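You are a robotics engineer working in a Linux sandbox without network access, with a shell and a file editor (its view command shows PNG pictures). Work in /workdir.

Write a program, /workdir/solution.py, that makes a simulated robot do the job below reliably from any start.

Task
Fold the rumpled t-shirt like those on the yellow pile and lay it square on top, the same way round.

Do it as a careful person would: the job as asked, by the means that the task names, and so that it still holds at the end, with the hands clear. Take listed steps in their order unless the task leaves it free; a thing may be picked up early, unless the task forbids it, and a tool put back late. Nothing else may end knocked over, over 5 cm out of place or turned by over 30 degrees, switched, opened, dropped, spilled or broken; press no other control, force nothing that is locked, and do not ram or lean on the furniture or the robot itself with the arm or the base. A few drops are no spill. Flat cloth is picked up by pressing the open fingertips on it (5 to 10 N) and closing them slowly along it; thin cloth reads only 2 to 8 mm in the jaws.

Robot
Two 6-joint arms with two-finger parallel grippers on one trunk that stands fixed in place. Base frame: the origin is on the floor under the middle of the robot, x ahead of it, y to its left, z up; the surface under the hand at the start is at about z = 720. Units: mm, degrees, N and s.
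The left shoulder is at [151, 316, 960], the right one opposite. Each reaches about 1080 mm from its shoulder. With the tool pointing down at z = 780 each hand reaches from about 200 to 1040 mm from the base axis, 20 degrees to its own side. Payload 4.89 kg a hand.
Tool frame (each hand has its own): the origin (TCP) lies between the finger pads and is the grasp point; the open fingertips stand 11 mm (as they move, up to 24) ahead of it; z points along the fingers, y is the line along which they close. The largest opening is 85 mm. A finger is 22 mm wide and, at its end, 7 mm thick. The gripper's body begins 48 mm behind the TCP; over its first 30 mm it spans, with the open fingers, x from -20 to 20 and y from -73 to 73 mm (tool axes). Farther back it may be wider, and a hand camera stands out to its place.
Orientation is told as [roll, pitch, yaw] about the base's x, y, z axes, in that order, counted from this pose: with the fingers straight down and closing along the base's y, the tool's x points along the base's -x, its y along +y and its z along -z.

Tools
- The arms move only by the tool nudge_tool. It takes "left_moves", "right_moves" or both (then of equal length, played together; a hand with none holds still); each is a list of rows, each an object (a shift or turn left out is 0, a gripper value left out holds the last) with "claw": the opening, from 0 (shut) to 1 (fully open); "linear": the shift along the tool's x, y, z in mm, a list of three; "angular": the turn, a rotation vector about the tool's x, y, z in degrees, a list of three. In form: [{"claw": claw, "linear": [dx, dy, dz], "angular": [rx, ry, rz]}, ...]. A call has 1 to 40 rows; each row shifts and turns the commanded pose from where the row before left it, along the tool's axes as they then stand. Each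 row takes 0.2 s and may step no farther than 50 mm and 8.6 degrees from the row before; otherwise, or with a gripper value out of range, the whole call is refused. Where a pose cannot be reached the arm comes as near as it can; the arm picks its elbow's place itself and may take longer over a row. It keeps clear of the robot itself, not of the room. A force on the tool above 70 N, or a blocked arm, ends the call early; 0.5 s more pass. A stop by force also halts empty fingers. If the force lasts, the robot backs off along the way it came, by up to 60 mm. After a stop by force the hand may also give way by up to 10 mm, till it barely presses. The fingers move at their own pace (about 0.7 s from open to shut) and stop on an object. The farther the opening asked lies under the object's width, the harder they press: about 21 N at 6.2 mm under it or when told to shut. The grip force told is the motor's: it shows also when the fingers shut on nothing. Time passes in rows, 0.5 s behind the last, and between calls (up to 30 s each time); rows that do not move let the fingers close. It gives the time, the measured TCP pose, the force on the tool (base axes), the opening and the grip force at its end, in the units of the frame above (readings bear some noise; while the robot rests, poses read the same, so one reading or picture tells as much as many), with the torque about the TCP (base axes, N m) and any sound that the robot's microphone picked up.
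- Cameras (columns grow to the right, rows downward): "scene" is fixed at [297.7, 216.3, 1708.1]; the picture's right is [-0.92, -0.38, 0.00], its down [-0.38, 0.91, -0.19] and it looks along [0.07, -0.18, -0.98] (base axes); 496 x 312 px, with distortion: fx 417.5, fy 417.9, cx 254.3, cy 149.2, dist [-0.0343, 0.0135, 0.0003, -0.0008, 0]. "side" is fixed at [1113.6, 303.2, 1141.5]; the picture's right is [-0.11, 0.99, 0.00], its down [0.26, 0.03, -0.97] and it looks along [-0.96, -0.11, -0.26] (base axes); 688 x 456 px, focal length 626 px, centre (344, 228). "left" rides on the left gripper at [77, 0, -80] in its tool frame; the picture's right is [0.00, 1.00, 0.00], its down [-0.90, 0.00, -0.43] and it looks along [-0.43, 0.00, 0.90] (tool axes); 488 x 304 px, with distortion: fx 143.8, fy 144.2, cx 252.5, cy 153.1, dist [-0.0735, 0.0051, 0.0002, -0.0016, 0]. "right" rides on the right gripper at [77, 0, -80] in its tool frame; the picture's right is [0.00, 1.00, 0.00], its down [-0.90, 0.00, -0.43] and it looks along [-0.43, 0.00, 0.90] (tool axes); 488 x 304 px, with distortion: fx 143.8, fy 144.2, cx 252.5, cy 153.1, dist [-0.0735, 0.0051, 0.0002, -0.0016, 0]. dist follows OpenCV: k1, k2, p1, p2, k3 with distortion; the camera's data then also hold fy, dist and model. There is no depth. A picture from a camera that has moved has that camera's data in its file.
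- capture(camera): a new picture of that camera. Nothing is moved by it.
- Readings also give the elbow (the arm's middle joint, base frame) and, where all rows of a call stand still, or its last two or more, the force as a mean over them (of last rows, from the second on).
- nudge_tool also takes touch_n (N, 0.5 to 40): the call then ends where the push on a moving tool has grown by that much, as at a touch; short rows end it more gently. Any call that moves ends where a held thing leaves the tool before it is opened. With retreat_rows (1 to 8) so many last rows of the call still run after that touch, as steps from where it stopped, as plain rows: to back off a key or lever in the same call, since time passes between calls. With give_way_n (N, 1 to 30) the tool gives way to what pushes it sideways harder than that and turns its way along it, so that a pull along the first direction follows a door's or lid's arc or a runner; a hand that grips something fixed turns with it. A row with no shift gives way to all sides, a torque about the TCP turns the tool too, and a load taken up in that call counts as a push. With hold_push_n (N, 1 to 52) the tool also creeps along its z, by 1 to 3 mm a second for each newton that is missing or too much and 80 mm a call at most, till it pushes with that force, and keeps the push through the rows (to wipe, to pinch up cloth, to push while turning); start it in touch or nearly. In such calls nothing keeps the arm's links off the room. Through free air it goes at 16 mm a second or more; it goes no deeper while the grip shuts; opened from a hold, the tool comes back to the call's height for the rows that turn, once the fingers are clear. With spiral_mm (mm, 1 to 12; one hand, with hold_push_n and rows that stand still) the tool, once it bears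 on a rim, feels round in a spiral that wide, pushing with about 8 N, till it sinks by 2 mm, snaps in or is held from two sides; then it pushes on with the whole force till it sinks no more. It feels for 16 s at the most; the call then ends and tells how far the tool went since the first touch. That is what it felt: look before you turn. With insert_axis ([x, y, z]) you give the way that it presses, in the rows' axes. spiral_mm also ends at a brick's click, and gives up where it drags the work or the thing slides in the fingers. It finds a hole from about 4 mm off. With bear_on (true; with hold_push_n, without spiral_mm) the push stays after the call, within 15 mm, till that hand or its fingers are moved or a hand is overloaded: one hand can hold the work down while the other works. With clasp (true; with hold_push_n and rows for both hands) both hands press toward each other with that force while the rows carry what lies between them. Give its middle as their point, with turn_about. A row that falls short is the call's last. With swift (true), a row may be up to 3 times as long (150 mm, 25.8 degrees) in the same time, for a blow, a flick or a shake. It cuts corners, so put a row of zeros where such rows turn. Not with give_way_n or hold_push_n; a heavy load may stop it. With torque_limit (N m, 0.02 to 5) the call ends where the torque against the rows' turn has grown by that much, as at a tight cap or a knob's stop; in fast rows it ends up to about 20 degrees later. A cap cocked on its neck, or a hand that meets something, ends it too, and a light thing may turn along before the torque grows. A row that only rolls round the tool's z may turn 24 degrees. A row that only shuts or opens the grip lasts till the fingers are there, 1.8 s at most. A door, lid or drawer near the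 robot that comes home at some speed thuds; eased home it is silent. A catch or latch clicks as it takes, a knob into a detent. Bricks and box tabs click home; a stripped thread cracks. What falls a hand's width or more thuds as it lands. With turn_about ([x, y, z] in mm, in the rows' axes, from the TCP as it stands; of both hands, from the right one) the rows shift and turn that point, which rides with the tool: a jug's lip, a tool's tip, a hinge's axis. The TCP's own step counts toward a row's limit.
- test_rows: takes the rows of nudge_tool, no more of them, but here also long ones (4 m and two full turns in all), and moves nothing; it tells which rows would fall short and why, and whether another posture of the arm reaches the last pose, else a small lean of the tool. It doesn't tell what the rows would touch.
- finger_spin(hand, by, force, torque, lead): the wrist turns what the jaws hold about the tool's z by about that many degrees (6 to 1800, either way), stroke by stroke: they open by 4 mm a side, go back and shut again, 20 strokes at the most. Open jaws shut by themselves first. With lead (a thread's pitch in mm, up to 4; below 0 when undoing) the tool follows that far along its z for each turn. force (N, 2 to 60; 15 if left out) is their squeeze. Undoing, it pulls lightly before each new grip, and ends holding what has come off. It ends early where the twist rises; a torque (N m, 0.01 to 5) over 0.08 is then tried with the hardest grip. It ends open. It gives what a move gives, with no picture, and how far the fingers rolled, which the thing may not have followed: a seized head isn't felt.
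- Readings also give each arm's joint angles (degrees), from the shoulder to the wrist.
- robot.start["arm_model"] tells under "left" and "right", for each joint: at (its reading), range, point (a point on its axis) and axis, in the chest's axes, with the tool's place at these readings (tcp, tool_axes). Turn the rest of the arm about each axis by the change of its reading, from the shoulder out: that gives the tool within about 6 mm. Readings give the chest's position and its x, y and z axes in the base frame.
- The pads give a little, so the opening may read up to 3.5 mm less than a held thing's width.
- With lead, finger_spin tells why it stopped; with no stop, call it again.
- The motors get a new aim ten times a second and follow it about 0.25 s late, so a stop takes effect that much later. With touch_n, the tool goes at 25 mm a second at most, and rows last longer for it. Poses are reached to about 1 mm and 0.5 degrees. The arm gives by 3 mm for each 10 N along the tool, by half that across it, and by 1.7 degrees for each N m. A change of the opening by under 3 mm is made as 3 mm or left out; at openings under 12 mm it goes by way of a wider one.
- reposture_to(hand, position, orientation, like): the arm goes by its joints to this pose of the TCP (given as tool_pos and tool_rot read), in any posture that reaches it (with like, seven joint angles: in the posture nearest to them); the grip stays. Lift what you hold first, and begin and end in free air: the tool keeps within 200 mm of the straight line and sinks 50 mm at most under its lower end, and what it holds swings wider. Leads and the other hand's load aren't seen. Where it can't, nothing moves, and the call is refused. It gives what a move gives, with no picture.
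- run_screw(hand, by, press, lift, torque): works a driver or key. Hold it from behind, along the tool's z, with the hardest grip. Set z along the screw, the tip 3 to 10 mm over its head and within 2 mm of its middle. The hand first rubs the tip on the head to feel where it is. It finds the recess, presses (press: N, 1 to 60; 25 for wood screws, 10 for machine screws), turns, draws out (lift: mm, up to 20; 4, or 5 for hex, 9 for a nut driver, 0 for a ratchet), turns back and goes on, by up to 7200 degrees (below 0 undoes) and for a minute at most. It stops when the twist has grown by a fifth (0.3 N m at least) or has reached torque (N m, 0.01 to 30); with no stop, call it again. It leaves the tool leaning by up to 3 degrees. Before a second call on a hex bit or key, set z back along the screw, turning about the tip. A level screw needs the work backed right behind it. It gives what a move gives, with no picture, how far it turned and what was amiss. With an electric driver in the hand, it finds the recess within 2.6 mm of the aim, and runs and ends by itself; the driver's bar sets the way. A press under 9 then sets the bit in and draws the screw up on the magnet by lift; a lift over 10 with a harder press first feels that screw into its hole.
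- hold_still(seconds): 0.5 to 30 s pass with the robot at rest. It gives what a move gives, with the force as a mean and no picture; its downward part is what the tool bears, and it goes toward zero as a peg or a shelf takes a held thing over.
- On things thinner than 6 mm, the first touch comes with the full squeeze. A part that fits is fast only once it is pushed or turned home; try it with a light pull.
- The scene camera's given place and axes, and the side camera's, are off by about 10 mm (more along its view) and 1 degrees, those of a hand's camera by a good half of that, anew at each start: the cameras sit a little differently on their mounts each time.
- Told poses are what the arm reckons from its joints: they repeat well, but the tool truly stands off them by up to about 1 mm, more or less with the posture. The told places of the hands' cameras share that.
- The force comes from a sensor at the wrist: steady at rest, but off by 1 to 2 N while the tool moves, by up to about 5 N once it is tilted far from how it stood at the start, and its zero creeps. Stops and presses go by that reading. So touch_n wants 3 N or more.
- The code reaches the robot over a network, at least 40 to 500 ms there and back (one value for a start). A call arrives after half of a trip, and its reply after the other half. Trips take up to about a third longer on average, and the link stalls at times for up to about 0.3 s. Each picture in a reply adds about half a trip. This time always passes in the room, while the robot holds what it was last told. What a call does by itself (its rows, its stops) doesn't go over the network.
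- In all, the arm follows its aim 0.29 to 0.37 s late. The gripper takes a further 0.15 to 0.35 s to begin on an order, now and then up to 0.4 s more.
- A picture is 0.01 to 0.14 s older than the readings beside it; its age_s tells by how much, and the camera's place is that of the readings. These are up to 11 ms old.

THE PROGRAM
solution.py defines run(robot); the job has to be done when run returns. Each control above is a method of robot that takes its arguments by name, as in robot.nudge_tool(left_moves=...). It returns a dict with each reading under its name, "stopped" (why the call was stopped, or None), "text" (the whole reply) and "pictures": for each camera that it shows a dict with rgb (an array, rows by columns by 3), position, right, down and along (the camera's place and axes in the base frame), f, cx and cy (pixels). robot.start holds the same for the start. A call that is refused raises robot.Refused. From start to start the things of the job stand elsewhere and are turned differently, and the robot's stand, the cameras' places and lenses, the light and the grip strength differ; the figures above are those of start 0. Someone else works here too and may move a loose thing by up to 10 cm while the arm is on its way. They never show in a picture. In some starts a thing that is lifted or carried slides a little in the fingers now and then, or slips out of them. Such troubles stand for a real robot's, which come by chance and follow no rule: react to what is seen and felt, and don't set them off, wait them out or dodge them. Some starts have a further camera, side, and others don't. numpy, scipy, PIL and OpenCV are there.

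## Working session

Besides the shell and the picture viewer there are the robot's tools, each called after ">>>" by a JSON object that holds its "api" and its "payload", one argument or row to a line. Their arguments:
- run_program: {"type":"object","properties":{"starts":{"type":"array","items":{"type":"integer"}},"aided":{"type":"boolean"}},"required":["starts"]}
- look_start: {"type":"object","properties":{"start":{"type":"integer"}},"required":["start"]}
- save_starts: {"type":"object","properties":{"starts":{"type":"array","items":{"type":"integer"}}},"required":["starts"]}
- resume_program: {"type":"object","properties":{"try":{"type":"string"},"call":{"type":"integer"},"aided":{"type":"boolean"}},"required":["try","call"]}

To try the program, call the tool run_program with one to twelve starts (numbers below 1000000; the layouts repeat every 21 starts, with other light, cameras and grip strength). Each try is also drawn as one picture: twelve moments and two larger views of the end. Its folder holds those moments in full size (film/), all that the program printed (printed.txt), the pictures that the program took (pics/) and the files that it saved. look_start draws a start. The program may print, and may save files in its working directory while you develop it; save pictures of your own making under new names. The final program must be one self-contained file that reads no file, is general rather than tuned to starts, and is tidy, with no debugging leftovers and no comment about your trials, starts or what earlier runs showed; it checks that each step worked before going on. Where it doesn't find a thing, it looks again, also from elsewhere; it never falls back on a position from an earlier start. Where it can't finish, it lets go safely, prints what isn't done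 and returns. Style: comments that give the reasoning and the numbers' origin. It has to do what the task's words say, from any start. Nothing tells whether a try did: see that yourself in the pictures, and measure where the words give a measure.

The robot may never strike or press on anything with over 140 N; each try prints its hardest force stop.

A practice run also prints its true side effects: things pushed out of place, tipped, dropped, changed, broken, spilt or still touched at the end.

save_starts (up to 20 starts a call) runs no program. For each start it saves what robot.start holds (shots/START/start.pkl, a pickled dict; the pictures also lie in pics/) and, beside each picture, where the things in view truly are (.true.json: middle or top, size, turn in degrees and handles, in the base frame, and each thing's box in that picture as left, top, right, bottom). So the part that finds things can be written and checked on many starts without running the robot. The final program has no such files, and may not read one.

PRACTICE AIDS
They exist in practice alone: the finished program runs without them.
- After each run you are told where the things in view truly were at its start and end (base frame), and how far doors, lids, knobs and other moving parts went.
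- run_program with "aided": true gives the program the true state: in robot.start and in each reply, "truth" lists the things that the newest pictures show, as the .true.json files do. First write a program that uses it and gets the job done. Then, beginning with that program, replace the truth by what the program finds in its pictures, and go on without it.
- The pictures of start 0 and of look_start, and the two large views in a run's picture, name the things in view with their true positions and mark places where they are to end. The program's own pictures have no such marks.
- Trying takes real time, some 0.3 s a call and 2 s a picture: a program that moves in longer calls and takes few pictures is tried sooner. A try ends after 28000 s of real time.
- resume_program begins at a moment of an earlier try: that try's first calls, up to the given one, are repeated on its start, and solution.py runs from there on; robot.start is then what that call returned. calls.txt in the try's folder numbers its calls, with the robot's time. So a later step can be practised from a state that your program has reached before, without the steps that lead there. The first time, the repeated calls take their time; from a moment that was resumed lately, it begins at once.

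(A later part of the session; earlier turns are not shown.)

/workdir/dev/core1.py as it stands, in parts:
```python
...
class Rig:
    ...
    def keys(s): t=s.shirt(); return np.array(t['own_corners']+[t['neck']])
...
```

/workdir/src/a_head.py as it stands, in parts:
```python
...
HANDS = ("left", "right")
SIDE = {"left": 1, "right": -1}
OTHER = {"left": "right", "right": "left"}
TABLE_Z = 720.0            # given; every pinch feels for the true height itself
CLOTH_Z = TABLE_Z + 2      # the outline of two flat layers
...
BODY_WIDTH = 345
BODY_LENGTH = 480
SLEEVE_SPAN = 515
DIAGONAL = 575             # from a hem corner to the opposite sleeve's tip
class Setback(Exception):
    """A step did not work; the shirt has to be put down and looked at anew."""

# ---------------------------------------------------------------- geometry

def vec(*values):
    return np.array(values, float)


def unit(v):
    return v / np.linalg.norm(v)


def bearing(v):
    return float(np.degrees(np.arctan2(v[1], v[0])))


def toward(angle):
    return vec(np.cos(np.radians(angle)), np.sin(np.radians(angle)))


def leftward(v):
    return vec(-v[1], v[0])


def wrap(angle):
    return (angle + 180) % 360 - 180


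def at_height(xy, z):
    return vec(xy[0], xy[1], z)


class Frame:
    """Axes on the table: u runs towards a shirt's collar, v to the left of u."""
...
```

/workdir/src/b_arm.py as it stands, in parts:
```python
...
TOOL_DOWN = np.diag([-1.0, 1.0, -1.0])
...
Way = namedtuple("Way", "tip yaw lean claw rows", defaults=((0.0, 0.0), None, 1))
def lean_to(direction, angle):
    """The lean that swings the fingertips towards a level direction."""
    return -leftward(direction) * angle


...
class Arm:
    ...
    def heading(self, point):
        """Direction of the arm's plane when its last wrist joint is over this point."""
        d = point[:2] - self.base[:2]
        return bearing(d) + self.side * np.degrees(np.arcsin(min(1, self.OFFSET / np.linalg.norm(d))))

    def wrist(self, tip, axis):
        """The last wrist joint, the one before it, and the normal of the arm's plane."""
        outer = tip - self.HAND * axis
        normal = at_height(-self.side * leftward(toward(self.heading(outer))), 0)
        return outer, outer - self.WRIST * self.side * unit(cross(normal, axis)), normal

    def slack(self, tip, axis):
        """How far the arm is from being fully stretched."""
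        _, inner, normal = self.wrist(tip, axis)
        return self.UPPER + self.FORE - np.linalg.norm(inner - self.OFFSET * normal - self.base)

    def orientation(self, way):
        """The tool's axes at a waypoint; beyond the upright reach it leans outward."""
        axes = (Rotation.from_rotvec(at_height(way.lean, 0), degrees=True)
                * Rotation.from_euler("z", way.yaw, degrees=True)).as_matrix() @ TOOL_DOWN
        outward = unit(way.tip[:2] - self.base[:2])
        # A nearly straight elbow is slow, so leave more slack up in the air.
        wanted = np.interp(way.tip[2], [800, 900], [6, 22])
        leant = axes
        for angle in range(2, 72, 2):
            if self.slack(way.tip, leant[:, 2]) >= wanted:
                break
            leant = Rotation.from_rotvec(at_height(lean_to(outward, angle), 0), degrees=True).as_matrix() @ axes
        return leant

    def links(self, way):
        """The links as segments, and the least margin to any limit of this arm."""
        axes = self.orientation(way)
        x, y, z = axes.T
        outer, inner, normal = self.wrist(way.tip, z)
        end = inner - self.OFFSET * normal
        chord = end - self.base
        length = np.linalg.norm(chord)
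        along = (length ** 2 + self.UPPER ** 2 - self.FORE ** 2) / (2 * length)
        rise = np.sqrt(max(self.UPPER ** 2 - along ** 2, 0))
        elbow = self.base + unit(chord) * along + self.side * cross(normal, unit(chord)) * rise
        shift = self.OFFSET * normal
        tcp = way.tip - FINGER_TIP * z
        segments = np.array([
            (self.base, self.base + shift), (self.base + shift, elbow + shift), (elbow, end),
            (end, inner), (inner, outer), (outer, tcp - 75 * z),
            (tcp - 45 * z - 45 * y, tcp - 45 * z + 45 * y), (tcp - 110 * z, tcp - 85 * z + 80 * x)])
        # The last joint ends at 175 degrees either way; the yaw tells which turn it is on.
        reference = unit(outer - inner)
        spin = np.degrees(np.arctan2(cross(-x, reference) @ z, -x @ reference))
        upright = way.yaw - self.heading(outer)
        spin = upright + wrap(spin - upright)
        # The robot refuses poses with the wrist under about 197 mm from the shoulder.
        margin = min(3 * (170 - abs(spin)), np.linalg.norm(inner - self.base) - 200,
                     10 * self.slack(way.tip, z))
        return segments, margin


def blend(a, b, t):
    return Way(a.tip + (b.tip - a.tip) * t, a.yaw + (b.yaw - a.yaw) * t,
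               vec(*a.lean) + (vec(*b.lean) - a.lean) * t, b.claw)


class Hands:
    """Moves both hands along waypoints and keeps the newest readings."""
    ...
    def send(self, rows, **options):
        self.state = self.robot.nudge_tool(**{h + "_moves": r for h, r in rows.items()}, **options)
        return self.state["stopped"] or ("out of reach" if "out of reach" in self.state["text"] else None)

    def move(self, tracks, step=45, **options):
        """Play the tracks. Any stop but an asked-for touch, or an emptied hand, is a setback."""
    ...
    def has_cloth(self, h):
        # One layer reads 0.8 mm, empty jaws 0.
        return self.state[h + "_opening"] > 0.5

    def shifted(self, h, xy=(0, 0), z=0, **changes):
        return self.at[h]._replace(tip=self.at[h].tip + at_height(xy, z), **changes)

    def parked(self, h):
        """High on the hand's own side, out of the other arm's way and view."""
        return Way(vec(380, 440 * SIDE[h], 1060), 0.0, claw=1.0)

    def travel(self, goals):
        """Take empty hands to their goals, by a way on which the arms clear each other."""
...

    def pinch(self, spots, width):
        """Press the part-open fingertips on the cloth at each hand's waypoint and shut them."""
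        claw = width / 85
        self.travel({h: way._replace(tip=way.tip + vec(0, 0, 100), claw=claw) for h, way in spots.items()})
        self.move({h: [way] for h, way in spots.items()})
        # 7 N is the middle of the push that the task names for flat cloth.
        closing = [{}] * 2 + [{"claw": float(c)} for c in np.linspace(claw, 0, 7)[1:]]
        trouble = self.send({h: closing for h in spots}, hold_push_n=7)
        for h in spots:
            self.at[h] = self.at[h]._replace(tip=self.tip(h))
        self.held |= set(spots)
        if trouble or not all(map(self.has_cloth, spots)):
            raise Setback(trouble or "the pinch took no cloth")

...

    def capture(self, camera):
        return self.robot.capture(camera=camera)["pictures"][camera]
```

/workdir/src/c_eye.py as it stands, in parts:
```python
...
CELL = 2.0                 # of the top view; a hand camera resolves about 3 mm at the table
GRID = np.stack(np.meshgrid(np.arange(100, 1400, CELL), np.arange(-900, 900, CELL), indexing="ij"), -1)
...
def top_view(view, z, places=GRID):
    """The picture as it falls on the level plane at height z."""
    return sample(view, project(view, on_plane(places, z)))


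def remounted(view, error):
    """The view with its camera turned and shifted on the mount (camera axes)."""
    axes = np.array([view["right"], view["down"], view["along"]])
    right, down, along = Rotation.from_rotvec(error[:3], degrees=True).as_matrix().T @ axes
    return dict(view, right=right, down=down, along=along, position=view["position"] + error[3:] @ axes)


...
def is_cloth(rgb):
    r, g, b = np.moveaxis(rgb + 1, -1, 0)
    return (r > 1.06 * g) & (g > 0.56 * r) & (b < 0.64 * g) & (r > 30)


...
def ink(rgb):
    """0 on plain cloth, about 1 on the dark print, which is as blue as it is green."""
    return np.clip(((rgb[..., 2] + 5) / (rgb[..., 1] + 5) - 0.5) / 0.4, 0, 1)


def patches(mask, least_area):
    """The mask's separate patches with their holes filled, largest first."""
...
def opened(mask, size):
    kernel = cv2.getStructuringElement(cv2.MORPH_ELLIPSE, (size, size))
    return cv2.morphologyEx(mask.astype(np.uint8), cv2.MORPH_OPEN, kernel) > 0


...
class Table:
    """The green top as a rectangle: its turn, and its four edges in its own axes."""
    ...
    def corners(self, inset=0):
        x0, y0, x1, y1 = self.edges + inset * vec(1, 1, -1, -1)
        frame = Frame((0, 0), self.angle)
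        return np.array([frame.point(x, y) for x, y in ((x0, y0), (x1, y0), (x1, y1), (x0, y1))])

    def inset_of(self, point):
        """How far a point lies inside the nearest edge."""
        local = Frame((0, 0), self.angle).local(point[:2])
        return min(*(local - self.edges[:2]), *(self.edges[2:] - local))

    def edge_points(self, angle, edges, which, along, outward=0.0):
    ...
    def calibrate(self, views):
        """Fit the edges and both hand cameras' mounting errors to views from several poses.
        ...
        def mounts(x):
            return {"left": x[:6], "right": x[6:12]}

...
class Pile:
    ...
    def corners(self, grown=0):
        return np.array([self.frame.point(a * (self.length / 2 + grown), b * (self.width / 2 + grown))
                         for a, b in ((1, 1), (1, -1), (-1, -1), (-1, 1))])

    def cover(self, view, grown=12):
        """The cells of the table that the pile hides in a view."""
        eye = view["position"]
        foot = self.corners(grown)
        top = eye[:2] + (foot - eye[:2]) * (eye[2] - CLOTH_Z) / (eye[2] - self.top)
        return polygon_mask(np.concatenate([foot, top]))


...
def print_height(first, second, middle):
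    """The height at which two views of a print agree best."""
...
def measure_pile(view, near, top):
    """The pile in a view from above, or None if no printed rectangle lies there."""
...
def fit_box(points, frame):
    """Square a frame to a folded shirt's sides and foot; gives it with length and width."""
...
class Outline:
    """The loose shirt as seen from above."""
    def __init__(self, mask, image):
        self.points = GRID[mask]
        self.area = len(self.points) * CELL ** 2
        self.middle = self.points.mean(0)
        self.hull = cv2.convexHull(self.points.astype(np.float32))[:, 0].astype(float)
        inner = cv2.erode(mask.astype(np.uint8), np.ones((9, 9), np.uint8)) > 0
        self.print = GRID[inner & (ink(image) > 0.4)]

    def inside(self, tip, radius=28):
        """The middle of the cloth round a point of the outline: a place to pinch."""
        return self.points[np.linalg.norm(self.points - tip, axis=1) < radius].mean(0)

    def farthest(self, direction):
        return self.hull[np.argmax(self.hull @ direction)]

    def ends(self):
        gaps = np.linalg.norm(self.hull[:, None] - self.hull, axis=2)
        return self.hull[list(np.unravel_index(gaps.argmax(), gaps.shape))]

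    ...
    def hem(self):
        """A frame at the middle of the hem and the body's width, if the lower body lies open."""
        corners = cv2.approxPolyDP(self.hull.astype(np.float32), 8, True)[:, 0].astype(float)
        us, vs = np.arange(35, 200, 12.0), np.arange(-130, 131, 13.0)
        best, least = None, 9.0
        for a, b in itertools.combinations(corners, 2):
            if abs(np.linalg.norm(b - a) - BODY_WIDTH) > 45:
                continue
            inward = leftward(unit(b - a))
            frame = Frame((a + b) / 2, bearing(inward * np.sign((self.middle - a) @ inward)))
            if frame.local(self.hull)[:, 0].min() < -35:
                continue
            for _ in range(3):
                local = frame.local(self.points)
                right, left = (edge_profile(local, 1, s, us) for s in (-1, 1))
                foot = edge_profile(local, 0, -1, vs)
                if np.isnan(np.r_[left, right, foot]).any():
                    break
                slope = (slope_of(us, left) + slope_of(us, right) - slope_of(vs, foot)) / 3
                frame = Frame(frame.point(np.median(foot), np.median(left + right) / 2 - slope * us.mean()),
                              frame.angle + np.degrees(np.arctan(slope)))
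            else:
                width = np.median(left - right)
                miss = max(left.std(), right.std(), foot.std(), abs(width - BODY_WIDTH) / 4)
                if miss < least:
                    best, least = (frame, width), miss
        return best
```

View /workdir/tmp/a.png

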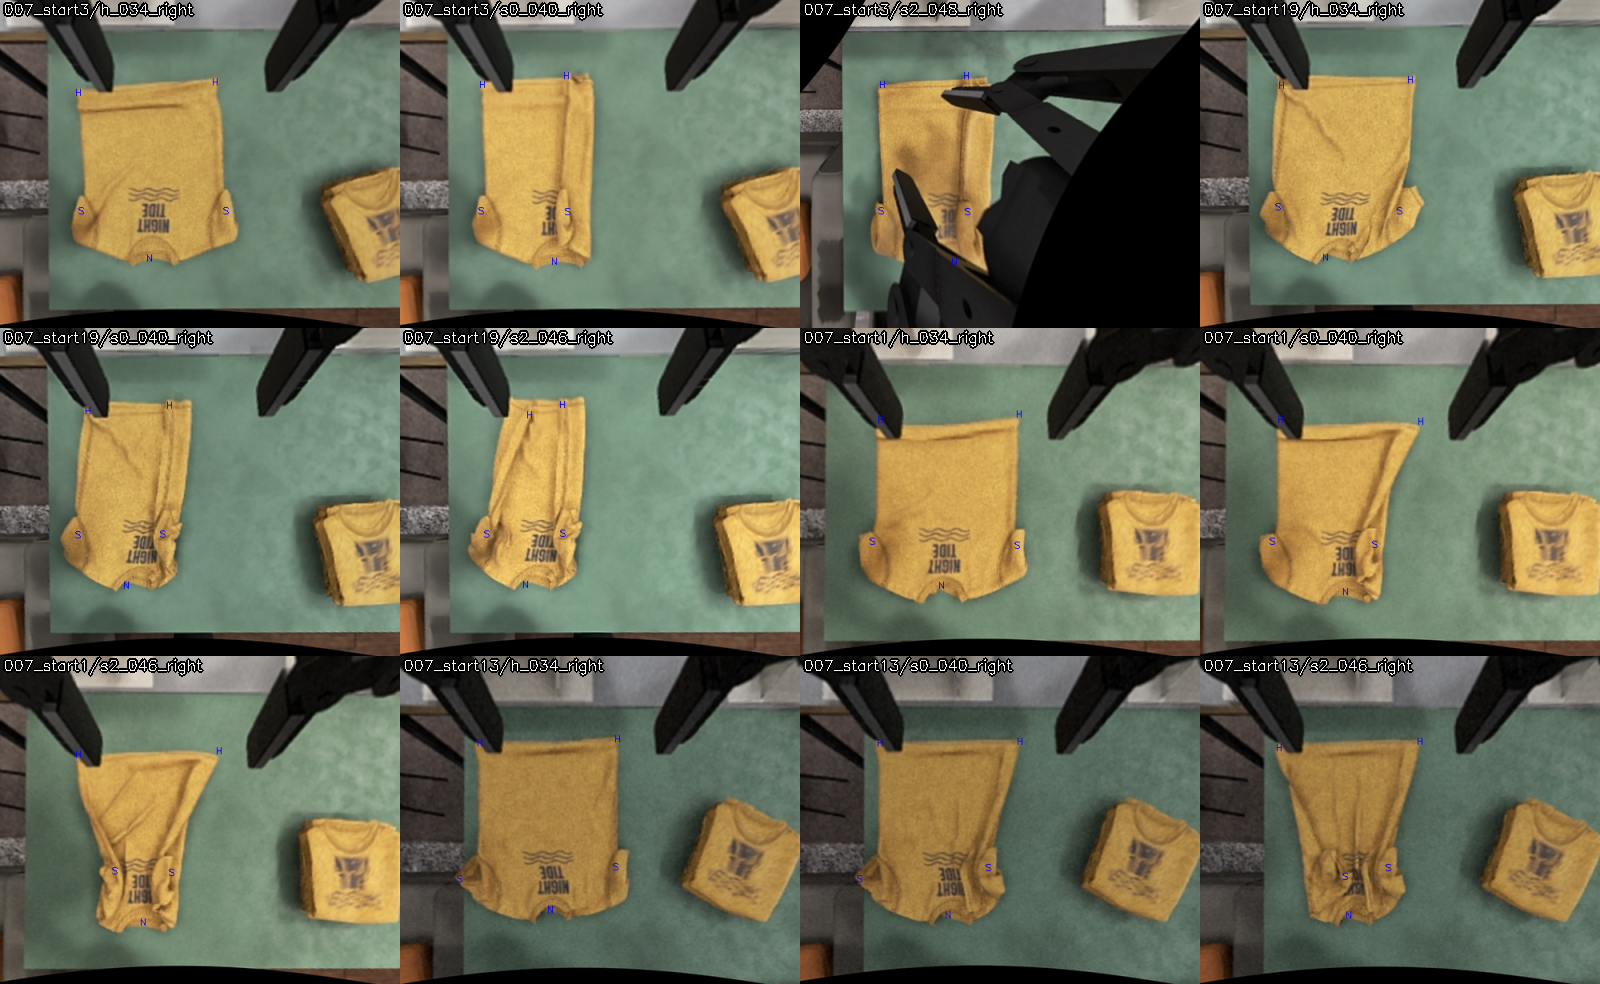

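View /workdir/tmp/b.png

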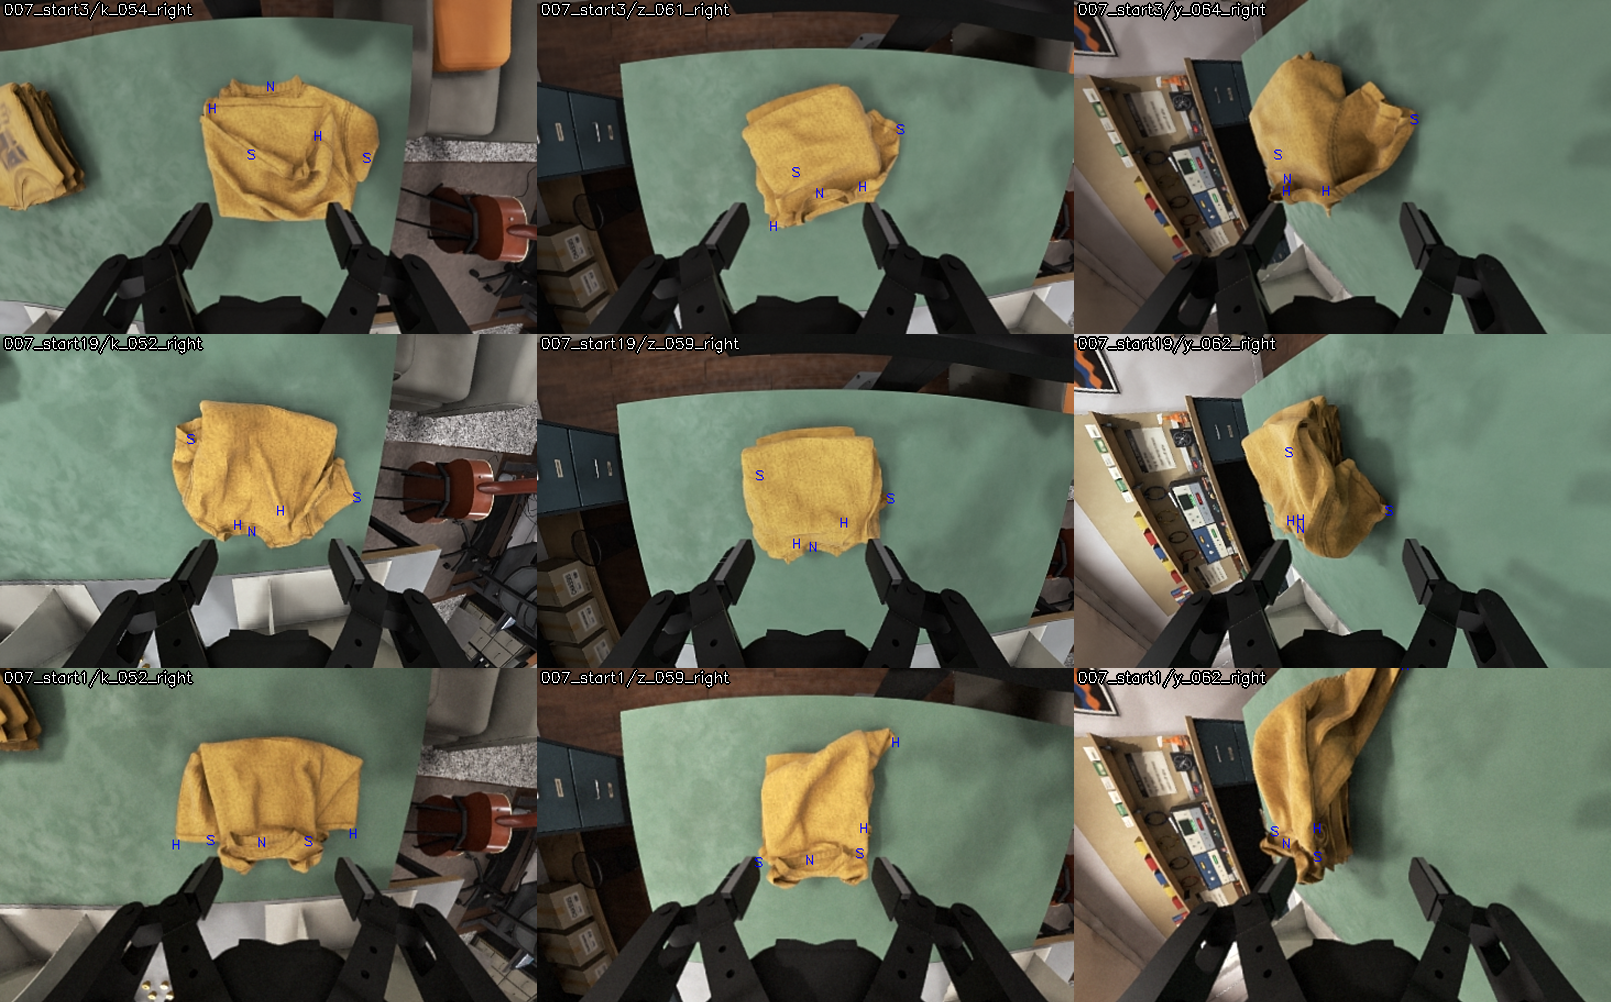

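```bash
cd /workdir && ls shots shots/1 shots/1/pics; python3 - <<'E'
import json,glob,pickle
import numpy as np
for s in range(21):
    T={}
    for f in glob.glob(f'shots/{s}/pics/*.true.json'):
        d=json.load(open(f)); d=d if isinstance(d,list) else d.get('things',d)
        for t in d: T[t['name']]=t
    p=T.get('folded tour t-shirt'); h=T.get('tour t-shirt')
    st=pickle.load(open(f'shots/{s}/start.pkl','rb'))
    print(s, 'pile',p and (np.round(p['centre']).tolist(), round(p['yaw']+90)), 'heap',h and np.round(h['centre']).tolist(), list(st['pictures']), np.round(st['left_tool_pos']).tolist(), np.round(st['right_tool_pos']).tolist())
print(st['arm_model']['left'].keys(), st['arm_model']['left']['point'][:2], st['chest position']); print(list(T))
E
```

```text
shots:
0
1
10
11
12
13
14
15
16
17
18
19
2
20
21
22
25
29
3
4
41
42
46
5
50
6
7
8
9

shots/1:
pics
start.pkl

shots/1/pics:
000_left.json
000_left.png
000_left.true.json
000_right.json
000_right.png
000_right.true.json
000_scene.json
000_scene.png
000_scene.true.json
000_side.json
000_side.png
000_side.true.json
0 pile None heap [374.0, 290.0, 757.0] ['scene', 'right', 'left', 'side'] [357.0, 502.0, 1026.0] [560.0, 13.0, 1076.0]
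1 pile None heap [443.0, 213.0, 757.0] ['scene', 'right', 'left', 'side'] [364.0, 538.0, 1090.0] [472.0, 50.0, 1075.0]
2 pile None heap [391.0, 261.0, 757.0] ['scene', 'right', 'left', 'side'] [433.0, 512.0, 1051.0] [560.0, 1.0, 1089.0]
3 pile None heap [361.0, 186.0, 757.0] ['scene', 'right', 'left', 'side'] [463.0, 492.0, 1054.0] [469.0, 69.0, 1090.0]
4 pile None heap [527.0, -144.0, 757.0] ['scene', 'right', 'left', 'side'] [561.0, 11.0, 1076.0] [410.0, -456.0, 1014.0]
5 pile None heap [449.0, 206.0, 757.0] ['scene', 'right', 'left', 'side'] [503.0, 522.0, 1070.0] [470.0, 63.0, 988.0]
6 pile ([464.0, -297.0, 751.0], -1) heap [413.0, 205.0, 757.0] ['scene', 'right', 'left', 'side'] [466.0, 554.0, 1033.0] [560.0, -17.0, 1081.0]
7 pile None heap [353.0, 209.0, 757.0] ['scene', 'right', 'left', 'side'] [397.0, 511.0, 1064.0] [560.0, 13.0, 1007.0]
8 pile None heap [467.0, -234.0, 757.0] ['scene', 'right', 'left', 'side'] [560.0, 29.0, 1059.0] [589.0, -467.0, 1037.0]
9 pile None heap [375.0, 189.0, 757.0] ['scene', 'right', 'left', 'side'] [559.0, 563.0, 1010.0] [561.0, -8.0, 1031.0]
10 pile ([417.0, -288.0, 772.0], 0) heap [363.0, 360.0, 757.0] ['scene', 'right', 'left', 'side'] [470.0, 548.0, 1004.0] [561.0, 5.0, 1062.0]
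11 pile ([486.0, -316.0, 751.0], 3) heap [399.0, 270.0, 757.0] ['scene', 'right', 'left', 'side'] [528.0, 522.0, 1048.0] [560.0, -16.0, 1063.0]
12 pile ([441.0, -314.0, 772.0], -3) heap [394.0, 192.0, 757.0] ['scene', 'right', 'left', 'side'] [429.0, 506.0, 1028.0] [560.0, -4.0, 1062.0]
13 pile None heap [400.0, 193.0, 757.0] ['scene', 'right', 'left', 'side'] [508.0, 622.0, 1009.0] [558.0, 51.0, 1041.0]
14 pile ([526.0, -330.0, 751.0], -22) heap [370.0, 214.0, 757.0] ['scene', 'right', 'left', 'side'] [368.0, 560.0, 1011.0] [560.0, 35.0, 993.0]
15 pile ([473.0, -328.0, 751.0], -16) heap [423.0, 231.0, 757.0] ['scene', 'right', 'left', 'side'] [435.0, 523.0, 1042.0] [560.0, 18.0, 1021.0]
16 pile None heap [397.0, 214.0, 757.0] ['scene', 'right', 'left', 'side'] [454.0, 402.0, 1080.0] [560.0, 0.0, 1056.0]
17 pile None heap [373.0, 196.0, 757.0] ['scene', 'right', 'left', 'side'] [414.0, 480.0, 1066.0] [468.0, 75.0, 1087.0]
18 pile ([414.0, -307.0, 730.0], -13) heap [421.0, 211.0, 757.0] ['scene', 'right', 'left', 'side'] [417.0, 494.0, 1075.0] [559.0, -46.0, 992.0]
19 pile None heap [478.0, 193.0, 757.0] ['scene', 'right', 'left', 'side'] [439.0, 495.0, 1068.0] [558.0, 51.0, 1016.0]
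20 pile ([562.0, -372.0, 772.0], 9) heap [479.0, 194.0, 757.0] ['scene', 'right', 'left', 'side'] [408.0, 502.0, 1066.0] [561.0, -3.0, 1021.0]
dict_keys(['at', 'range', 'point', 'axis', 'slides', 'tcp', 'tool_axes']) [[60.0, 420.0, 0.0], [139.8, 307.4, 0.0]] [-0.1, 0.0, 960.1]
['tour t-shirt', 'folded tour t-shirt']
```

```bash
cd /workdir && python3 - <<'E'
s=open('src/b_arm.py').read()
old=s[s.index("    def orientation(self, way):"):s.index("    def links(self, way):")]
new='''    def room(self, tip, axis):
        """How far the wrist is from being too near the shoulder, which the robot refuses at 197 mm."""
        outer, inner, _ = self.wrist(tip, axis)
        return min(np.linalg.norm(inner - self.base) - 200, np.linalg.norm((outer - self.base)[:2]) - 170)

    def orientation(self, way):
        """The tool's axes at a waypoint; too far or too near for an upright tool, it leans."""
        axes = (Rotation.from_rotvec(at_height(way.lean, 0), degrees=True)
                * Rotation.from_euler("z", way.yaw, degrees=True)).as_matrix() @ TOOL_DOWN
        outward = way.tip[:2] - self.base[:2]
        direction = unit(outward) * (1 if np.linalg.norm(outward) > 450 else -1)
        # A nearly straight elbow is slow, so leave more slack up in the air.
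        wanted = np.interp(way.tip[2], [800, 900], [6, 22])
        leant = axes
        for angle in range(2, 72, 2):
            if self.slack(way.tip, leant[:, 2]) >= wanted and self.room(way.tip, leant[:, 2]) >= 25:
                break
            leant = Rotation.from_rotvec(at_height(lean_to(direction, angle), 0), degrees=True).as_matrix() @ axes
        return leant

'''
s=s.replace(old,new)
old=s[s.index("        # The robot refuses poses with the wrist under"):s.index("def blend(")]
s=s.replace(old,'''        return segments, min(3 * (170 - abs(spin)), 2 * self.room(way.tip, z), 10 * self.slack(way.tip, z))


''')
old=s[s.index("    def pinch(self, spots, width):"):s.index("    def capture(self, camera):")]
new='''    def assign(self, choices):
        """Of several sets of strokes, the best set with a hand for each stroke, and its margin.

        A stroke is a list of waypoints that begins with a pinch. Half a turn of the
        tool gives the same pinch, which keeps the cameras and the last joints clear.
        """
        best, best_score, best_margin = None, -np.inf, -np.inf
        for rank, strokes in enumerate(choices):
            for hands in itertools.permutations(HANDS, len(strokes)):
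                options = [self.turnings(h, stroke) for h, stroke in zip(hands, strokes)]
                for picked in itertools.product(*options):
                    cost = 3 * rank + sum(c for _, c in picked)
                    if 40 - cost <= best_score:
                        continue
                    tracks = {h: [self.at[h] if h in self.held else self.parked(h)] for h in HANDS}
                    tracks.update({h: track for h, (track, _) in zip(hands, picked)})
                    margin = self.margin(tracks)
                    if min(margin, 40) - cost > best_score:
                        best, best_score, best_margin = {h: tracks[h] for h in hands}, min(margin, 40) - cost, margin
        return best, best_margin

    def turnings(self, h, stroke):
        """The stroke in each half turn that the last joint allows, with a cost for awkwardness."""
        arm, found = self.arms[h], []
        spins = np.array([way.yaw - arm.heading(way.tip) for way in stroke])
        # A pinch needs both fingertips on the cloth, so the tool should not have to lean for it.
        lean = np.degrees(np.arccos(min(1, -arm.orientation(stroke[0]._replace(lean=(0, 0)))[2, 2])))
        for offset in range(-360, 361, 180):
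            if h not in self.held and abs(spins + offset).max() < 168:
                cost = 1.5 * lean + 0.03 * abs(spins[0] + offset) + 0.01 * np.linalg.norm(stroke[0].tip - arm.base)
                found.append(([way._replace(yaw=way.yaw + offset) for way in stroke], cost))
        return found

    def pinch(self, spots, width, sweep=(0, 0)):
        """Press the part-open fingertips on the cloth at each hand's waypoint and shut them.

        The hands shift by sweep meanwhile: by half the width, one finger stands still
        and holds the shirt in place while the other gathers its edge.
        """
        claw = width / 85
        self.travel({h: way._replace(tip=way.tip + vec(0, 0, 100), claw=claw) for h, way in spots.items()})
        self.move({h: [way] for h, way in spots.items()})
        rows = {}
        for h in spots:
            shift = {"linear": (self.axes(h).T @ at_height(sweep, 0) / 6).tolist()} if any(sweep) else {}
            rows[h] = [{}] * 2 + [dict(shift, claw=float(c)) for c in np.linspace(claw, 0, 7)[1:]] + [{}] * 3 * any(sweep)
        # 7 N is the middle of the push that the task names for flat cloth.
        trouble = self.send(rows, hold_push_n=7)
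        for h in spots:
            self.at[h] = self.at[h]._replace(tip=self.tip(h))
        if trouble or not all(map(self.has_cloth, spots)):
            self.release(spots, width=width)
            raise Miss(trouble or "a pinch took no cloth")
        self.held |= set(spots)

    def release(self, hands, onward=(0, 0), width=24, rise=70):
        """Open and leave. Going onward, the trailing finger brushes the pinched edge flat."""
        self.held -= set(hands)
        self.move({h: [self.shifted(h, claw=width / 85, rows=4), self.shifted(h, onward, rows=3 * any(onward)),
                       self.shifted(h, onward, rise)] for h in hands})

    def spaced(self, span):
        """Waypoints that put the hands this far apart about their present middle."""
        gap = self.at["left"].tip - self.at["right"].tip
        shift = unit(gap) * (span - np.linalg.norm(gap)) / 2
        return {h: [self.at[h]._replace(tip=self.at[h].tip + SIDE[h] * shift)] for h in HANDS}

    def span(self):
        return np.linalg.norm(self.tip("left") - self.tip("right"))

    def tauten(self, limit):
        """Part the hands till the cloth pulls, ease off, and give the taut span.

        3 N is the least that the wrist feels; a pinch slips at about 15 N.
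        """
        self.move(self.spaced(limit), touch_n=3)
        span = self.span()
        self.move(self.spaced(span - 12))
        return span

'''
s=s.replace(old,new)
open('src/b_arm.py','w').write(s)
s=open('src/a_head.py').read()
s=s.replace('''# ---------------------------------------------------------------- geometry''','''class Miss(Setback):
    """A pinch took no cloth; the shirt still lies as it did."""


# ---------------------------------------------------------------- geometry''')
open('src/a_head.py','w').write(s)

s=open('src/c_eye.py').read()
s=s.replace('''        """How far a point lies inside the nearest edge."""
        local = Frame((0, 0), self.angle).local(point[:2])
        return min(*(local - self.edges[:2]), *(self.edges[2:] - local))
''','''        """How far points lie inside the nearest edge."""
        local = Frame((0, 0), self.angle).local(points)
        return np.minimum(local - self.edges[:2], self.edges[2:] - local).min(-1)
''').replace("def inset_of(self, point):","def inset_of(self, points):")
s=s.replace('''    def cover(self, view, grown=12):''','''    def distance(self, points):
        beyond = abs(self.frame.local(points)) - (self.length / 2, self.width / 2)
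        return np.linalg.norm(np.maximum(beyond, 0), axis=-1) + np.minimum(beyond.max(-1), 0)

    def cover(self, view, grown=12):''')
s=s.replace('''    def ends(self):''','''    def corner(self, frame, end, side, along, across):
        """The place that lies so far inside a corner; end and side are the signs of its u and v."""
        local = frame.local(self.points) * (end, side)
        u, v = local[np.argmax(local.sum(1))]
        u_edge = local[abs(local[:, 1] - (v - across)) < 9, 0].max() + CELL / 2
        v_edge = local[abs(local[:, 0] - (u - along)) < 9, 1].max() + CELL / 2
        return frame.point(end * (u_edge - along), side * (v_edge - across))

    def ends(self):''')
s=s.replace('''        self.print = GRID[inner & (ink(image) > 0.4)]
''','''        self.print = GRID[inner & (ink(image) > 0.4)]
        self.print_area = len(self.print) * CELL ** 2
''')
open('src/c_eye.py','w').write(s)
E
cat > src/d_job.py <<'E'


# ---------------------------------------------------------------- the job

TUNE = dict(width=40, inset=20, sweep=0, wipe=30, wipe_z=5, mode="foot", drag=40, arc=0.75)

PINCH_Z = TABLE_Z + 4      # the pressing does the last millimetres
SHARED_SPOT = vec(540, 0)  # the middle of what both upright tools reach

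# Outlines that the shirt takes when laid down by an edge; u runs from the hands the way they went.
DIAGONAL_LAID = np.array([(20, 295), (20, -295), (-150, 230), (-150, -230), (-290, 150), (-290, -150)])
SLEEVES_LAID = np.array([(20, 265), (20, -265), (-70, 250), (-70, -250), (-200, 175), (-200, -175),
                         (-375, 175), (-375, -175)])
HEM_LAID = np.array([(25, 180), (25, -180), (-150, 175), (-150, -175), (-285, 220), (-285, -220),
                     (-355, 260), (-355, -260), (-415, 170), (-415, -170), (-460, 50), (-460, -50)])


def edge_strokes(hold, stations):
    """Strokes for two hands that pinch an edge at the sides of the frame hold, closing along its u.

    Each station gives the edge's middle, its height, its turn since the pinch and the hands' span.
    """
    return [[Way(at_height(xy + side * span / 2 * leftward(toward(hold.angle + turn)), z), hold.angle + turn - 90)
             for xy, z, turn, span in stations] for side in (1, -1)]


def part(tracks, first, last=None):
    return {h: track[first:last] for h, track in tracks.items()}


class Job:
    def __init__(self, robot):
        self.hands = Hands(robot)
        self.mounts = {h: np.zeros(6) for h in HANDS}
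        self.table = self.pile = self.shirt_at = None

    # ------------------------------------------------------------ looking

    def picture(self, h):
        return remounted(self.hands.capture(h), self.mounts[h])

    def viewpoint(self, point, z):
        """The pose that puts a hand's camera over a point, with the fingers out of its way.

        The camera sees from 22 degrees behind the tool's axis to the fingertips
        40 degrees before it; a lean of 10 degrees centres that range.
        """
        return Way(at_height(point + (58, 0), z - 116), 0.0, lean_to(vec(-1, 0), 10), claw=1.0)

    def view_over(self, point, z):
        h = "left" if point[1] > 0 else "right"
        base = self.hands.arms[h].base[:2]
        point = base + unit(point - base) * np.clip(np.linalg.norm(point - base), 260, 720)
        self.hands.travel({h: self.viewpoint(point, z), OTHER[h]: self.hands.parked(OTHER[h])})
        return self.picture(h)

    def survey(self):
        """Find the table, the cameras' errors, the pile and the rumpled shirt."""
        views = [(h, self.hands.state["pictures"][h]) for h in HANDS]
        # Other yaws and heights tell a camera's own error from the table's place.
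        for x, y, z, yaw in ((560, 250, 1080, 0), (520, 250, 1060, -90), (520, 280, 1060, 70), (520, 230, 940, 0)):
            self.hands.travel({h: Way(vec(x, y * SIDE[h], z), yaw * SIDE[h], claw=1.0) for h in HANDS})
            views += [(h, self.hands.capture(h)) for h in HANDS]
        self.table = Table([view for _, view in views])
        self.mounts = self.table.calibrate(views)
        views = [remounted(view, self.mounts[h]) for h, view in views]
        # Fingers and arms hide parts of each view, so the views vote; 40 mm is half a heap's height.
        tops = [top_view(view, TABLE_Z + 40) for view in views]
        cloth, table = (sum(test(top).astype(int) for top in tops) for test in (is_cloth, is_table))
        things = patches(opened((cloth > table) & (self.table.inset_of(GRID) > 0), 15), 120 * 120)
        self.find_pile(things)
        middles = [GRID[thing].mean(0) for thing in things] + [SHARED_SPOT]
        self.shirt_at = next(m for m in middles if self.pile.distance(m) > 0 or m is SHARED_SPOT)

    def find_pile(self, things):
        """Look closely at each patch of cloth, the squarest first, till one is a printed pile."""
        def squareness(thing):
            return thing.sum() * CELL ** 2 / np.prod(cv2.minAreaRect(GRID[thing].astype(np.float32))[1])

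        for thing in sorted(things, key=squareness, reverse=True):
            middle = GRID[thing].mean(0)
            aside = self.view_over(middle + (0, 130), TABLE_Z + 340)
            above = self.view_over(middle, TABLE_Z + 340)
            top, agreement = print_height(above, aside, middle)
            self.pile = measure_pile(above, middle, top) if agreement > 0.6 else None
            if self.pile:
                return
        raise Setback("no pile in sight")

    def clearance(self, points):
        """How far points lie from the table's edges and from the pile, which the hand's body must pass."""
        return np.minimum(self.table.inset_of(points), self.pile.distance(points) - 20)

    def loose_cloth(self, view, least_area):
        image = top_view(view, CLOTH_Z)
        mask = opened(is_cloth(image), 3) & (self.table.inset_of(GRID) > 0) & ~self.pile.cover(view)
        return [Outline(patch, image) for patch in patches(mask, least_area)]

    def look(self, height=480):
        """The shirt's outline from straight above; if it is not where it was, look all over the table."""
        middle = self.table.corners().mean(0)
        spots = [self.shirt_at] + [middle + (corner - middle) / 2 for corner in self.table.corners()]
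        for spot in spots:
            for _ in range(3):
                found = self.loose_cloth(self.view_over(spot, TABLE_Z + height), 80 * 80)
                if not found:
                    break
                self.shirt_at = (found[0].hull.min(0) + found[0].hull.max(0)) / 2
                if (abs(self.shirt_at - spot) < (45, 120)).all():
                    break
                spot = self.shirt_at
            if found:
                return found[0]
        raise Setback("no loose shirt in sight")

    def place(self, outline, angle, leeway=20):
        """A frame, turned about as asked, in which the outline lies on free table within both arms' reach."""
        middles = SHARED_SPOT + np.mgrid[-120:121:10, -300:301:10].reshape(2, -1).T
        centre = (outline.min(0) + outline.max(0)) / 2
        best, best_score = None, -np.inf
        for turn in range(-leeway, leeway + 1, 5):
            axes = Frame((0, 0), angle + turn)
            offsets = (outline - centre) @ np.array([axes.u, axes.v])
            free = self.clearance(middles[:, None] + offsets).min(1)
            scores = np.minimum(free, 45) - 0.3 * abs(turn) - 0.12 * np.linalg.norm(middles - SHARED_SPOT, axis=1)
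            if scores.max() > best_score:
                best, best_score = Frame(middles[scores.argmax()] - axes.point(*centre), axes.angle), scores.max()
        return best

    # ------------------------------------------------------------ spreading the shirt

    def flatten(self, collar_angle):
        """Work the shirt till it lies flat on its face with the collar this way."""
        while self.hands.state["t"] < TIME_LIMIT:
            if self.hands.held:
                self.lay_by_diagonal()
            shirt = self.look()
            hem = shirt.hem()
            sleeves = None if hem else shirt.sleeves()
            if hem and shirt.is_spread(hem) and not shirt.is_face_up(hem) and abs(wrap(hem.angle - collar_angle)) < 45:
                return shirt, hem
            if hem:
                self.lay_by_hem(shirt, hem, collar_angle)
            elif sleeves:
                self.lay_by_sleeves(shirt, sleeves)
            else:
                self.take_by_an_end(shirt)
        raise Setback("the shirt is not spread out")

    def take(self, choices, width, sweep=(0, 0)):
        """Pinch at the start of the best of several sets of strokes; gives the tracks that follow."""
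        tracks, margin = self.hands.assign(choices)
        if margin < -10:
            raise Setback("the arms cannot reach the shirt")
        self.hands.pinch({h: track[0] for h, track in tracks.items()}, width, sweep)
        return part(tracks, 1)

    def take_tip(self, spot, pointing, width):
        """Pinch a tip of cloth with a free hand, the fingers on either side of it if they can be."""
        self.take([[[Way(at_height(spot, PINCH_Z), pointing + turn)]] for turn in (0, 30, -30, 60, -60)], width)

    def take_by_an_end(self, shirt):
        """Pinch a rumpled shirt where it sticks out most, and where there is room for the hand."""
        spots = np.array([shirt.inside(point, 45) for point in shirt.hull])
        scores = (np.linalg.norm(spots - shirt.middle, axis=1) + 4 * np.minimum(self.clearance(spots), 50)
                  - np.maximum(np.linalg.norm(spots - SHARED_SPOT, axis=1) - 300, 0))
        spot = spots[scores.argmax()]
        self.take_tip(spot, bearing(spot - shirt.middle), 55)

    def lay_by_diagonal(self):
        """From any hold, get a hem corner and the opposite sleeve, and lay the shirt down by them.

        What hangs lowest is what lies farthest along the cloth. Taking that with
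        the other hand, again and again, ends at the two points farthest apart.
        """
        hands = self.hands
        goal = self.place(DIAGONAL_LAID, 0, 15)
        hang = goal.point(-320, 0)
        for _ in range(5):
            holder, = hands.held
            self.take_lowest(holder, goal.point(-150, 0))
            span = min(hands.span(), DIAGONAL - 60)
            hands.move({h: [hands.shifted(h, z=max(0, 860 - hands.at[h].tip[2])),
                            Way(at_height(hang + SIDE[h] * span / 2 * goal.v, TABLE_Z + 350), -90 * SIDE[h])] for h in HANDS})
            if hands.tauten(DIAGONAL + 50) > DIAGONAL - 10:
                break
            hands.release([holder], -SIDE[OTHER[holder]] * 60 * goal.v, 70, 20)
        else:
            raise Setback("no diagonal found")
        self.lay(goal, 280)

    def take_lowest(self, holder, middle):
        """Let the shirt hang, trail its end on the table and pinch that with the other hand."""
        hands, free = self.hands, OTHER[holder]
        across = vec(0, SIDE[free])
        landing, end = middle + 120 * across, middle - 350 * across
        yaw = -45 * SIDE[holder]
        lifted = hands.shifted(holder, z=max(0, 950 - hands.at[holder].tip[2]))
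        away = hands.parked(free)._replace(tip=vec(330, 620 * SIDE[free], 1060))
        hands.move({holder: [lifted, Way(at_height(middle, TABLE_Z + 470), yaw),
                             Way(at_height(landing, TABLE_Z + DIAGONAL + 15), yaw), Way(at_height(end, TABLE_Z + 210), yaw)],
                    free: [hands.parked(free), away, away, self.viewpoint(landing, TABLE_Z + 380)]})
        self.shirt_at = middle
        for attempt in range(3):
            if attempt:
                hands.travel({free: self.viewpoint(landing, TABLE_Z + 380)})
            found = [rope for rope in self.loose_cloth(self.picture(free), 40 * 40) if abs(rope.middle[0] - middle[0]) < 200]
            if not found:
                raise Setback("the shirt's end is not in sight")
            rope = found[0]
            tip = rope.hull[np.linalg.norm(rope.hull - end, axis=1).argmax()]
            try:
                return self.take_tip(rope.inside(tip, 30 + 12 * attempt), bearing(across), 42)
            except Miss:
                continue
        raise Setback("the shirt's end could not be pinched")

    def lay(self, goal, length):
        """Lay the hanging shirt down, drawing the held edge to the goal and a little beyond its own length."""
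        hands = self.hands
        middle = (hands.at["left"].tip + hands.at["right"].tip) / 2
        # The hands start off level, so that the lowest end trails as it touches down.
        stations = [middle + at_height(100 * goal.u, -80), at_height(goal.origin, TABLE_Z + TUNE["wipe_z"])]
        hands.move({h: [hands.at[h]._replace(tip=hands.at[h].tip - middle + s) for s in stations] for h in HANDS})
        hands.release(HANDS, TUNE["wipe"] * goal.u)
        self.shirt_at = goal.point(-length / 2, 0)

    def relay(self, shirt, grips, length, outline, directions, width, limit):
        """Lift the shirt by two points and lay it down anew, in the first of the ways that the arms can do.

        A direction is the way the hands go in laying, and whether that turns the shirt over.
        """
        middle, span = (grips[0] + grips[1]) / 2, np.linalg.norm(grips[0] - grips[1])
        normal = leftward(unit(grips[0] - grips[1]))
        hold = Frame(middle, bearing(normal * np.sign((middle - shirt.middle) @ normal)))
        for angle, over in directions:
            goal = self.place(outline, angle)
            turn = wrap(goal.angle + 180 * over - hold.angle)
            hang, top = goal.point(-length - TUNE["drag"], 0), TABLE_Z + length + 15
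            stations = [(middle, PINCH_Z, 0, span)]
            stations += [(middle + (hang - middle) * way, TABLE_Z + (top - TABLE_Z) * rise, turn * turned, span - 6)
                         for way, rise, turned in ((0.3, 0.45, 0), (0.55, 0.75, 1 / 3), (0.8, 0.95, 2 / 3), (1, 1, 1))]
            strokes = edge_strokes(hold, stations + [(goal.origin, PINCH_Z, turn, span)])
            if self.hands.assign([strokes])[1] > 0:
                self.hands.move(part(self.take([strokes], width), 0, -1))
                self.hands.tauten(limit)
                return self.lay(goal, length)
        self.take_by_an_end(shirt)

    def lay_by_sleeves(self, shirt, sleeves):
        """Hanging from its sleeves the body falls open. Turning it over lets the collar flop on top."""
        body = bearing(shirt.middle - (sleeves[0] + sleeves[1]) / 2)
        angles = sorted((0, 180, 90, -90), key=lambda a: abs(wrap(a - body)) + 40 * (a % 180 != 0))
        self.relay(shirt, sleeves, 370, SLEEVES_LAID, [(a, True) for a in angles[:2]], 42, SLEEVE_SPAN + 50)

    def lay_by_hem(self, shirt, hem, collar_angle):
        """Hanging from its hem the shirt spreads fully; it may need a quarter turn on the way."""
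        grips = [shirt.corner(hem, -1, side, TUNE["inset"], 16) for side in (1, -1)]
        angle = wrap(collar_angle + 180)
        sideways = sorted(itertools.product((angle + 90, angle - 90), (True, False)),
                          key=lambda d: abs(wrap(d[0] + 180 * d[1] - hem.angle - 180)) + 20 * (not d[1]))
        directions = [(angle, shirt.is_face_up(hem))] + sideways
        self.relay(shirt, grips, BODY_LENGTH - 15, HEM_LAID, directions, TUNE["width"], BODY_WIDTH + 30)

    # ------------------------------------------------------------ folding

    def fold(self, grips, direction, distances):
        """Carry the pinched places over by their distances, on arcs low enough not to pull the rest along."""
        sweep = TUNE["sweep"] * TUNE["width"] / 2 * direction
        strokes = []
        for grip, distance in zip(grips, distances):
            stroke = [Way(at_height(grip, PINCH_Z), bearing(direction) - 90)]
            for phase in np.linspace(0, np.pi, 7)[1:]:
                xy = grip + sweep + (direction * distance - sweep) * (1 - np.cos(phase)) / 2
                z = TABLE_Z + (TUNE["wipe_z"] + 5) * phase / np.pi + TUNE["arc"] * distance / 2 * np.sin(phase)
                stroke.append(stroke[0]._replace(tip=at_height(xy, z)))
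            strokes.append(stroke)
        self.hands.move(self.take([strokes], TUNE["width"], sweep), step=35)
        self.hands.release(list(self.hands.held), TUNE["wipe"] * direction)

    def fold_side(self, shirt, frame, side, line):
        """Fold one side in along the line that lies so far from the shirt's middle."""
        grips = [shirt.corner(frame, -1, side, 18, TUNE["inset"]),
                 shirt.inside(shirt.farthest(side * frame.v + 0.35 * frame.u), 45)]
        self.fold(grips, -side * frame.v, [2 * (side * frame.local(grip)[1] - line) for grip in grips])

    def fold_up(self, shirt, frame):
        for side in (1, -1):
            self.fold_side(shirt, frame, side, self.pile.width / 2)
            shirt = self.look()
        frame, length, width = fit_box(shirt.points, frame)
        top = frame.local(shirt.hull)[:, 0].max()
        foot = -length / 2
        if TUNE["mode"] == "collar":
            grips = [shirt.corner(frame, 1, side, TUNE["inset"], 24) for side in (1, -1)]
            self.fold(grips, -frame.u, [2 * frame.local(grip)[0] - top - foot + 10 for grip in grips])
        else:
            grips = [shirt.corner(frame, -1, side, TUNE["inset"], 24) for side in (1, -1)]
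            self.fold(grips, frame.u, [top + foot - 18 - 2 * frame.local(grip)[0] for grip in grips])
        packet = self.look(330)
        return packet, fit_box(packet.points, Frame(packet.middle, frame.angle + 180 * (TUNE["mode"] == "collar")))

    # ------------------------------------------------------------ onto the pile

    def stack(self, packet, box):
        frame, length, width = box
        pile = self.pile
        end = -1 if TUNE["mode"] == "foot" else 1
        over = TUNE["mode"] != "collar"
        grips = [packet.corner(frame, end, side, TUNE["inset"], 22) for side in (1, -1)]
        middle, span = (grips[0] + grips[1]) / 2, np.linalg.norm(grips[0] - grips[1])
        hold = Frame(middle, frame.angle + 90 - 90 * end)
        goal = Frame(pile.frame.origin, pile.frame.angle + 90 - 90 * end)
        turn = wrap(goal.angle + 180 * over - hold.angle)
        hanging = length / 2 + end * frame.local(middle)[0]
        high = pile.top + hanging + 25
        stations = [(middle, PINCH_Z, 0, span), (hold.point(-0.3 * hanging, 0), TABLE_Z + 0.6 * hanging, 0, span),
                    (hold.point(-0.7 * hanging, 0), high, 0, span), (goal.point(-pile.length / 2 - 25, 0), high, turn, span)]
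        for angle in (97, 75, 55, 35, 15, 0):
            u, z = (hanging - 30 * min(1, angle / 55)) * toward(angle)
            stations.append((goal.point(u - (length + pile.length) / 4, 0), pile.top + z + TUNE["wipe_z"] + 5, turn, span))
        tracks = self.take([edge_strokes(hold, stations)], TUNE["width"])
        self.hands.move(part(tracks, 0, 3), step=40)
        self.hands.move(part(tracks, 3), step=25)
        self.hands.release(HANDS, TUNE["wipe"] * goal.u)

    def recover(self):
        """After a setback keep the shirt in one hand if it is in the air, else let it go."""
        hands = self.hands
        holding = [h for h in HANDS if h in hands.held and hands.has_cloth(h)]
        keep = [h for h in holding if hands.at[h].tip[2] > TABLE_Z + 150][:1]
        hands.held = set(keep)
        try:
            hands.release([h for h in HANDS if h not in keep], width=70, rise=40)
        except Setback:
            pass


TIME_LIMIT = 420


def run(robot):
    job = Job(robot)
    job.survey()
    while job.hands.state["t"] < TIME_LIMIT:
        try:
            shirt, hem = job.flatten(180)
            job.stack(*job.fold_up(shirt, hem))
            break
        except Setback as trouble:
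            print("Setback:", trouble)
            job.recover()
    return job
E
python3 - <<'E'
s=open('/workdir/src/c_eye.py').read()
s=s.replace('''"""A frame at the middle of the hem and the body's width, if the lower body lies open."""''','''"""A frame at the middle of the hem, if the lower body lies open."""''').replace("best, least = (frame, width), miss","best, least = frame, miss")
s+='''
    def is_spread(self, hem):
        """Whether collar, shoulders and both sleeves lie out as well."""
        u, v = hem.local(self.points).T
        return (u.max() > BODY_LENGTH - 35 and min(v.max(), -v.min()) > SLEEVE_SPAN / 2 - 45
                and all((u[abs(v - side * 120) < 10] > BODY_LENGTH - 75).any() for side in (1, -1)))

    def is_face_up(self, hem):
        """A collar that has flopped over hides the print on the front, and shows its top row on the back."""
        flopped = hem.local(self.hull)[:, 0].max() < BODY_LENGTH - 70
        return self.print_area > 1800 or (flopped and self.print_area < 150)
'''
open('/workdir/src/c_eye.py','w').write(s)
E
cat > t_cls.py <<'E'
import sys,glob,pickle,time,json
exec(''.join(open('src/'+f).read() for f in('a_head.py','b_arm.py','c_eye.py','d_job.py')))
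for run in sorted(glob.glob('runs/007_start*')):
    st=int(run.split('start')[1]); s0=pickle.load(open(f'shots/{st}/start.pkl','rb'))
    pf=glob.glob(run+'/look_p_*')
    if not pf: continue
    d=pickle.load(open(pf[0],'rb')); t=[x for x in d['truth'] if x['name'].startswith('folded')][0]
    c=np.array(t['centre'][:2]); P=measure_pile(d['p'],c,782)
    dd=pickle.load(open(glob.glob(run+'/look_b_*')[0],'rb'))
    print(st,'pile',c.round(),round(t['yaw']+90),P and (P.frame.origin.round(),round(P.frame.angle,1),round(P.length),round(P.width)),print_height(d['p'],dd['p'],c))
    views=[(h,s0['pictures'][h]) for h in HANDS]+[('right',d['p'])]
    T=Table([v for _,v in views]); m=T.calibrate(views)
    J=Job.__new__(Job); J.table=T; J.pile=P
    for o,a in((DIAGONAL_LAID,0),(SLEEVES_LAID,0),(HEM_LAID,0),(HEM_LAID,90)):
        f=J.place(o,a); print('   ',f.origin.round(),f.angle,J.clearance(np.array([f.point(*q) for q in o])).min().round(),end='')
    print()
    for r in ('006','007'):
      out=''
      for f in sorted(glob.glob(f'runs/{r}_start{st}/look_[dfh]_*right.pkl')):
        d=pickle.load(open(f,'rb')); o=J.loose_cloth(remounted(d['p'],m['right']),6400)[0]
        K=np.array(d['truth'][0]['own_corners'])[:,:2]
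        hm=o.hem(); sl=o.sleeves()
        out+=f" | {f.split('look_')[1][0]} ink{o.print_area:.0f}"
        if hm: out+=f" hem sp={int(o.is_spread(hm))} up={int(o.is_face_up(hm))}"
        if sl: out+=f" sl{[int(np.linalg.norm(K[2:]-q,axis=1).min()) for q in sl]}"
      print('   ',r,out)
E
python3 t_cls.py
```

```text
0 pile [ 370. -327.] 14 None (np.float64(778.0), np.float64(0.9727485948199772))Traceback (most recent call last):
  File "/workdir/t_cls.py", line 15, in <module>
    f=J.place(o,a); print('   ',f.origin.round(),f.angle,J.clearance(np.array([f.point(*q) for q in o])).min().round(),end='')
  File "<string>", line 893, in place
  File "<string>", line 861, in clearance
AttributeError: 'NoneType' object has no attribute 'distance'
```

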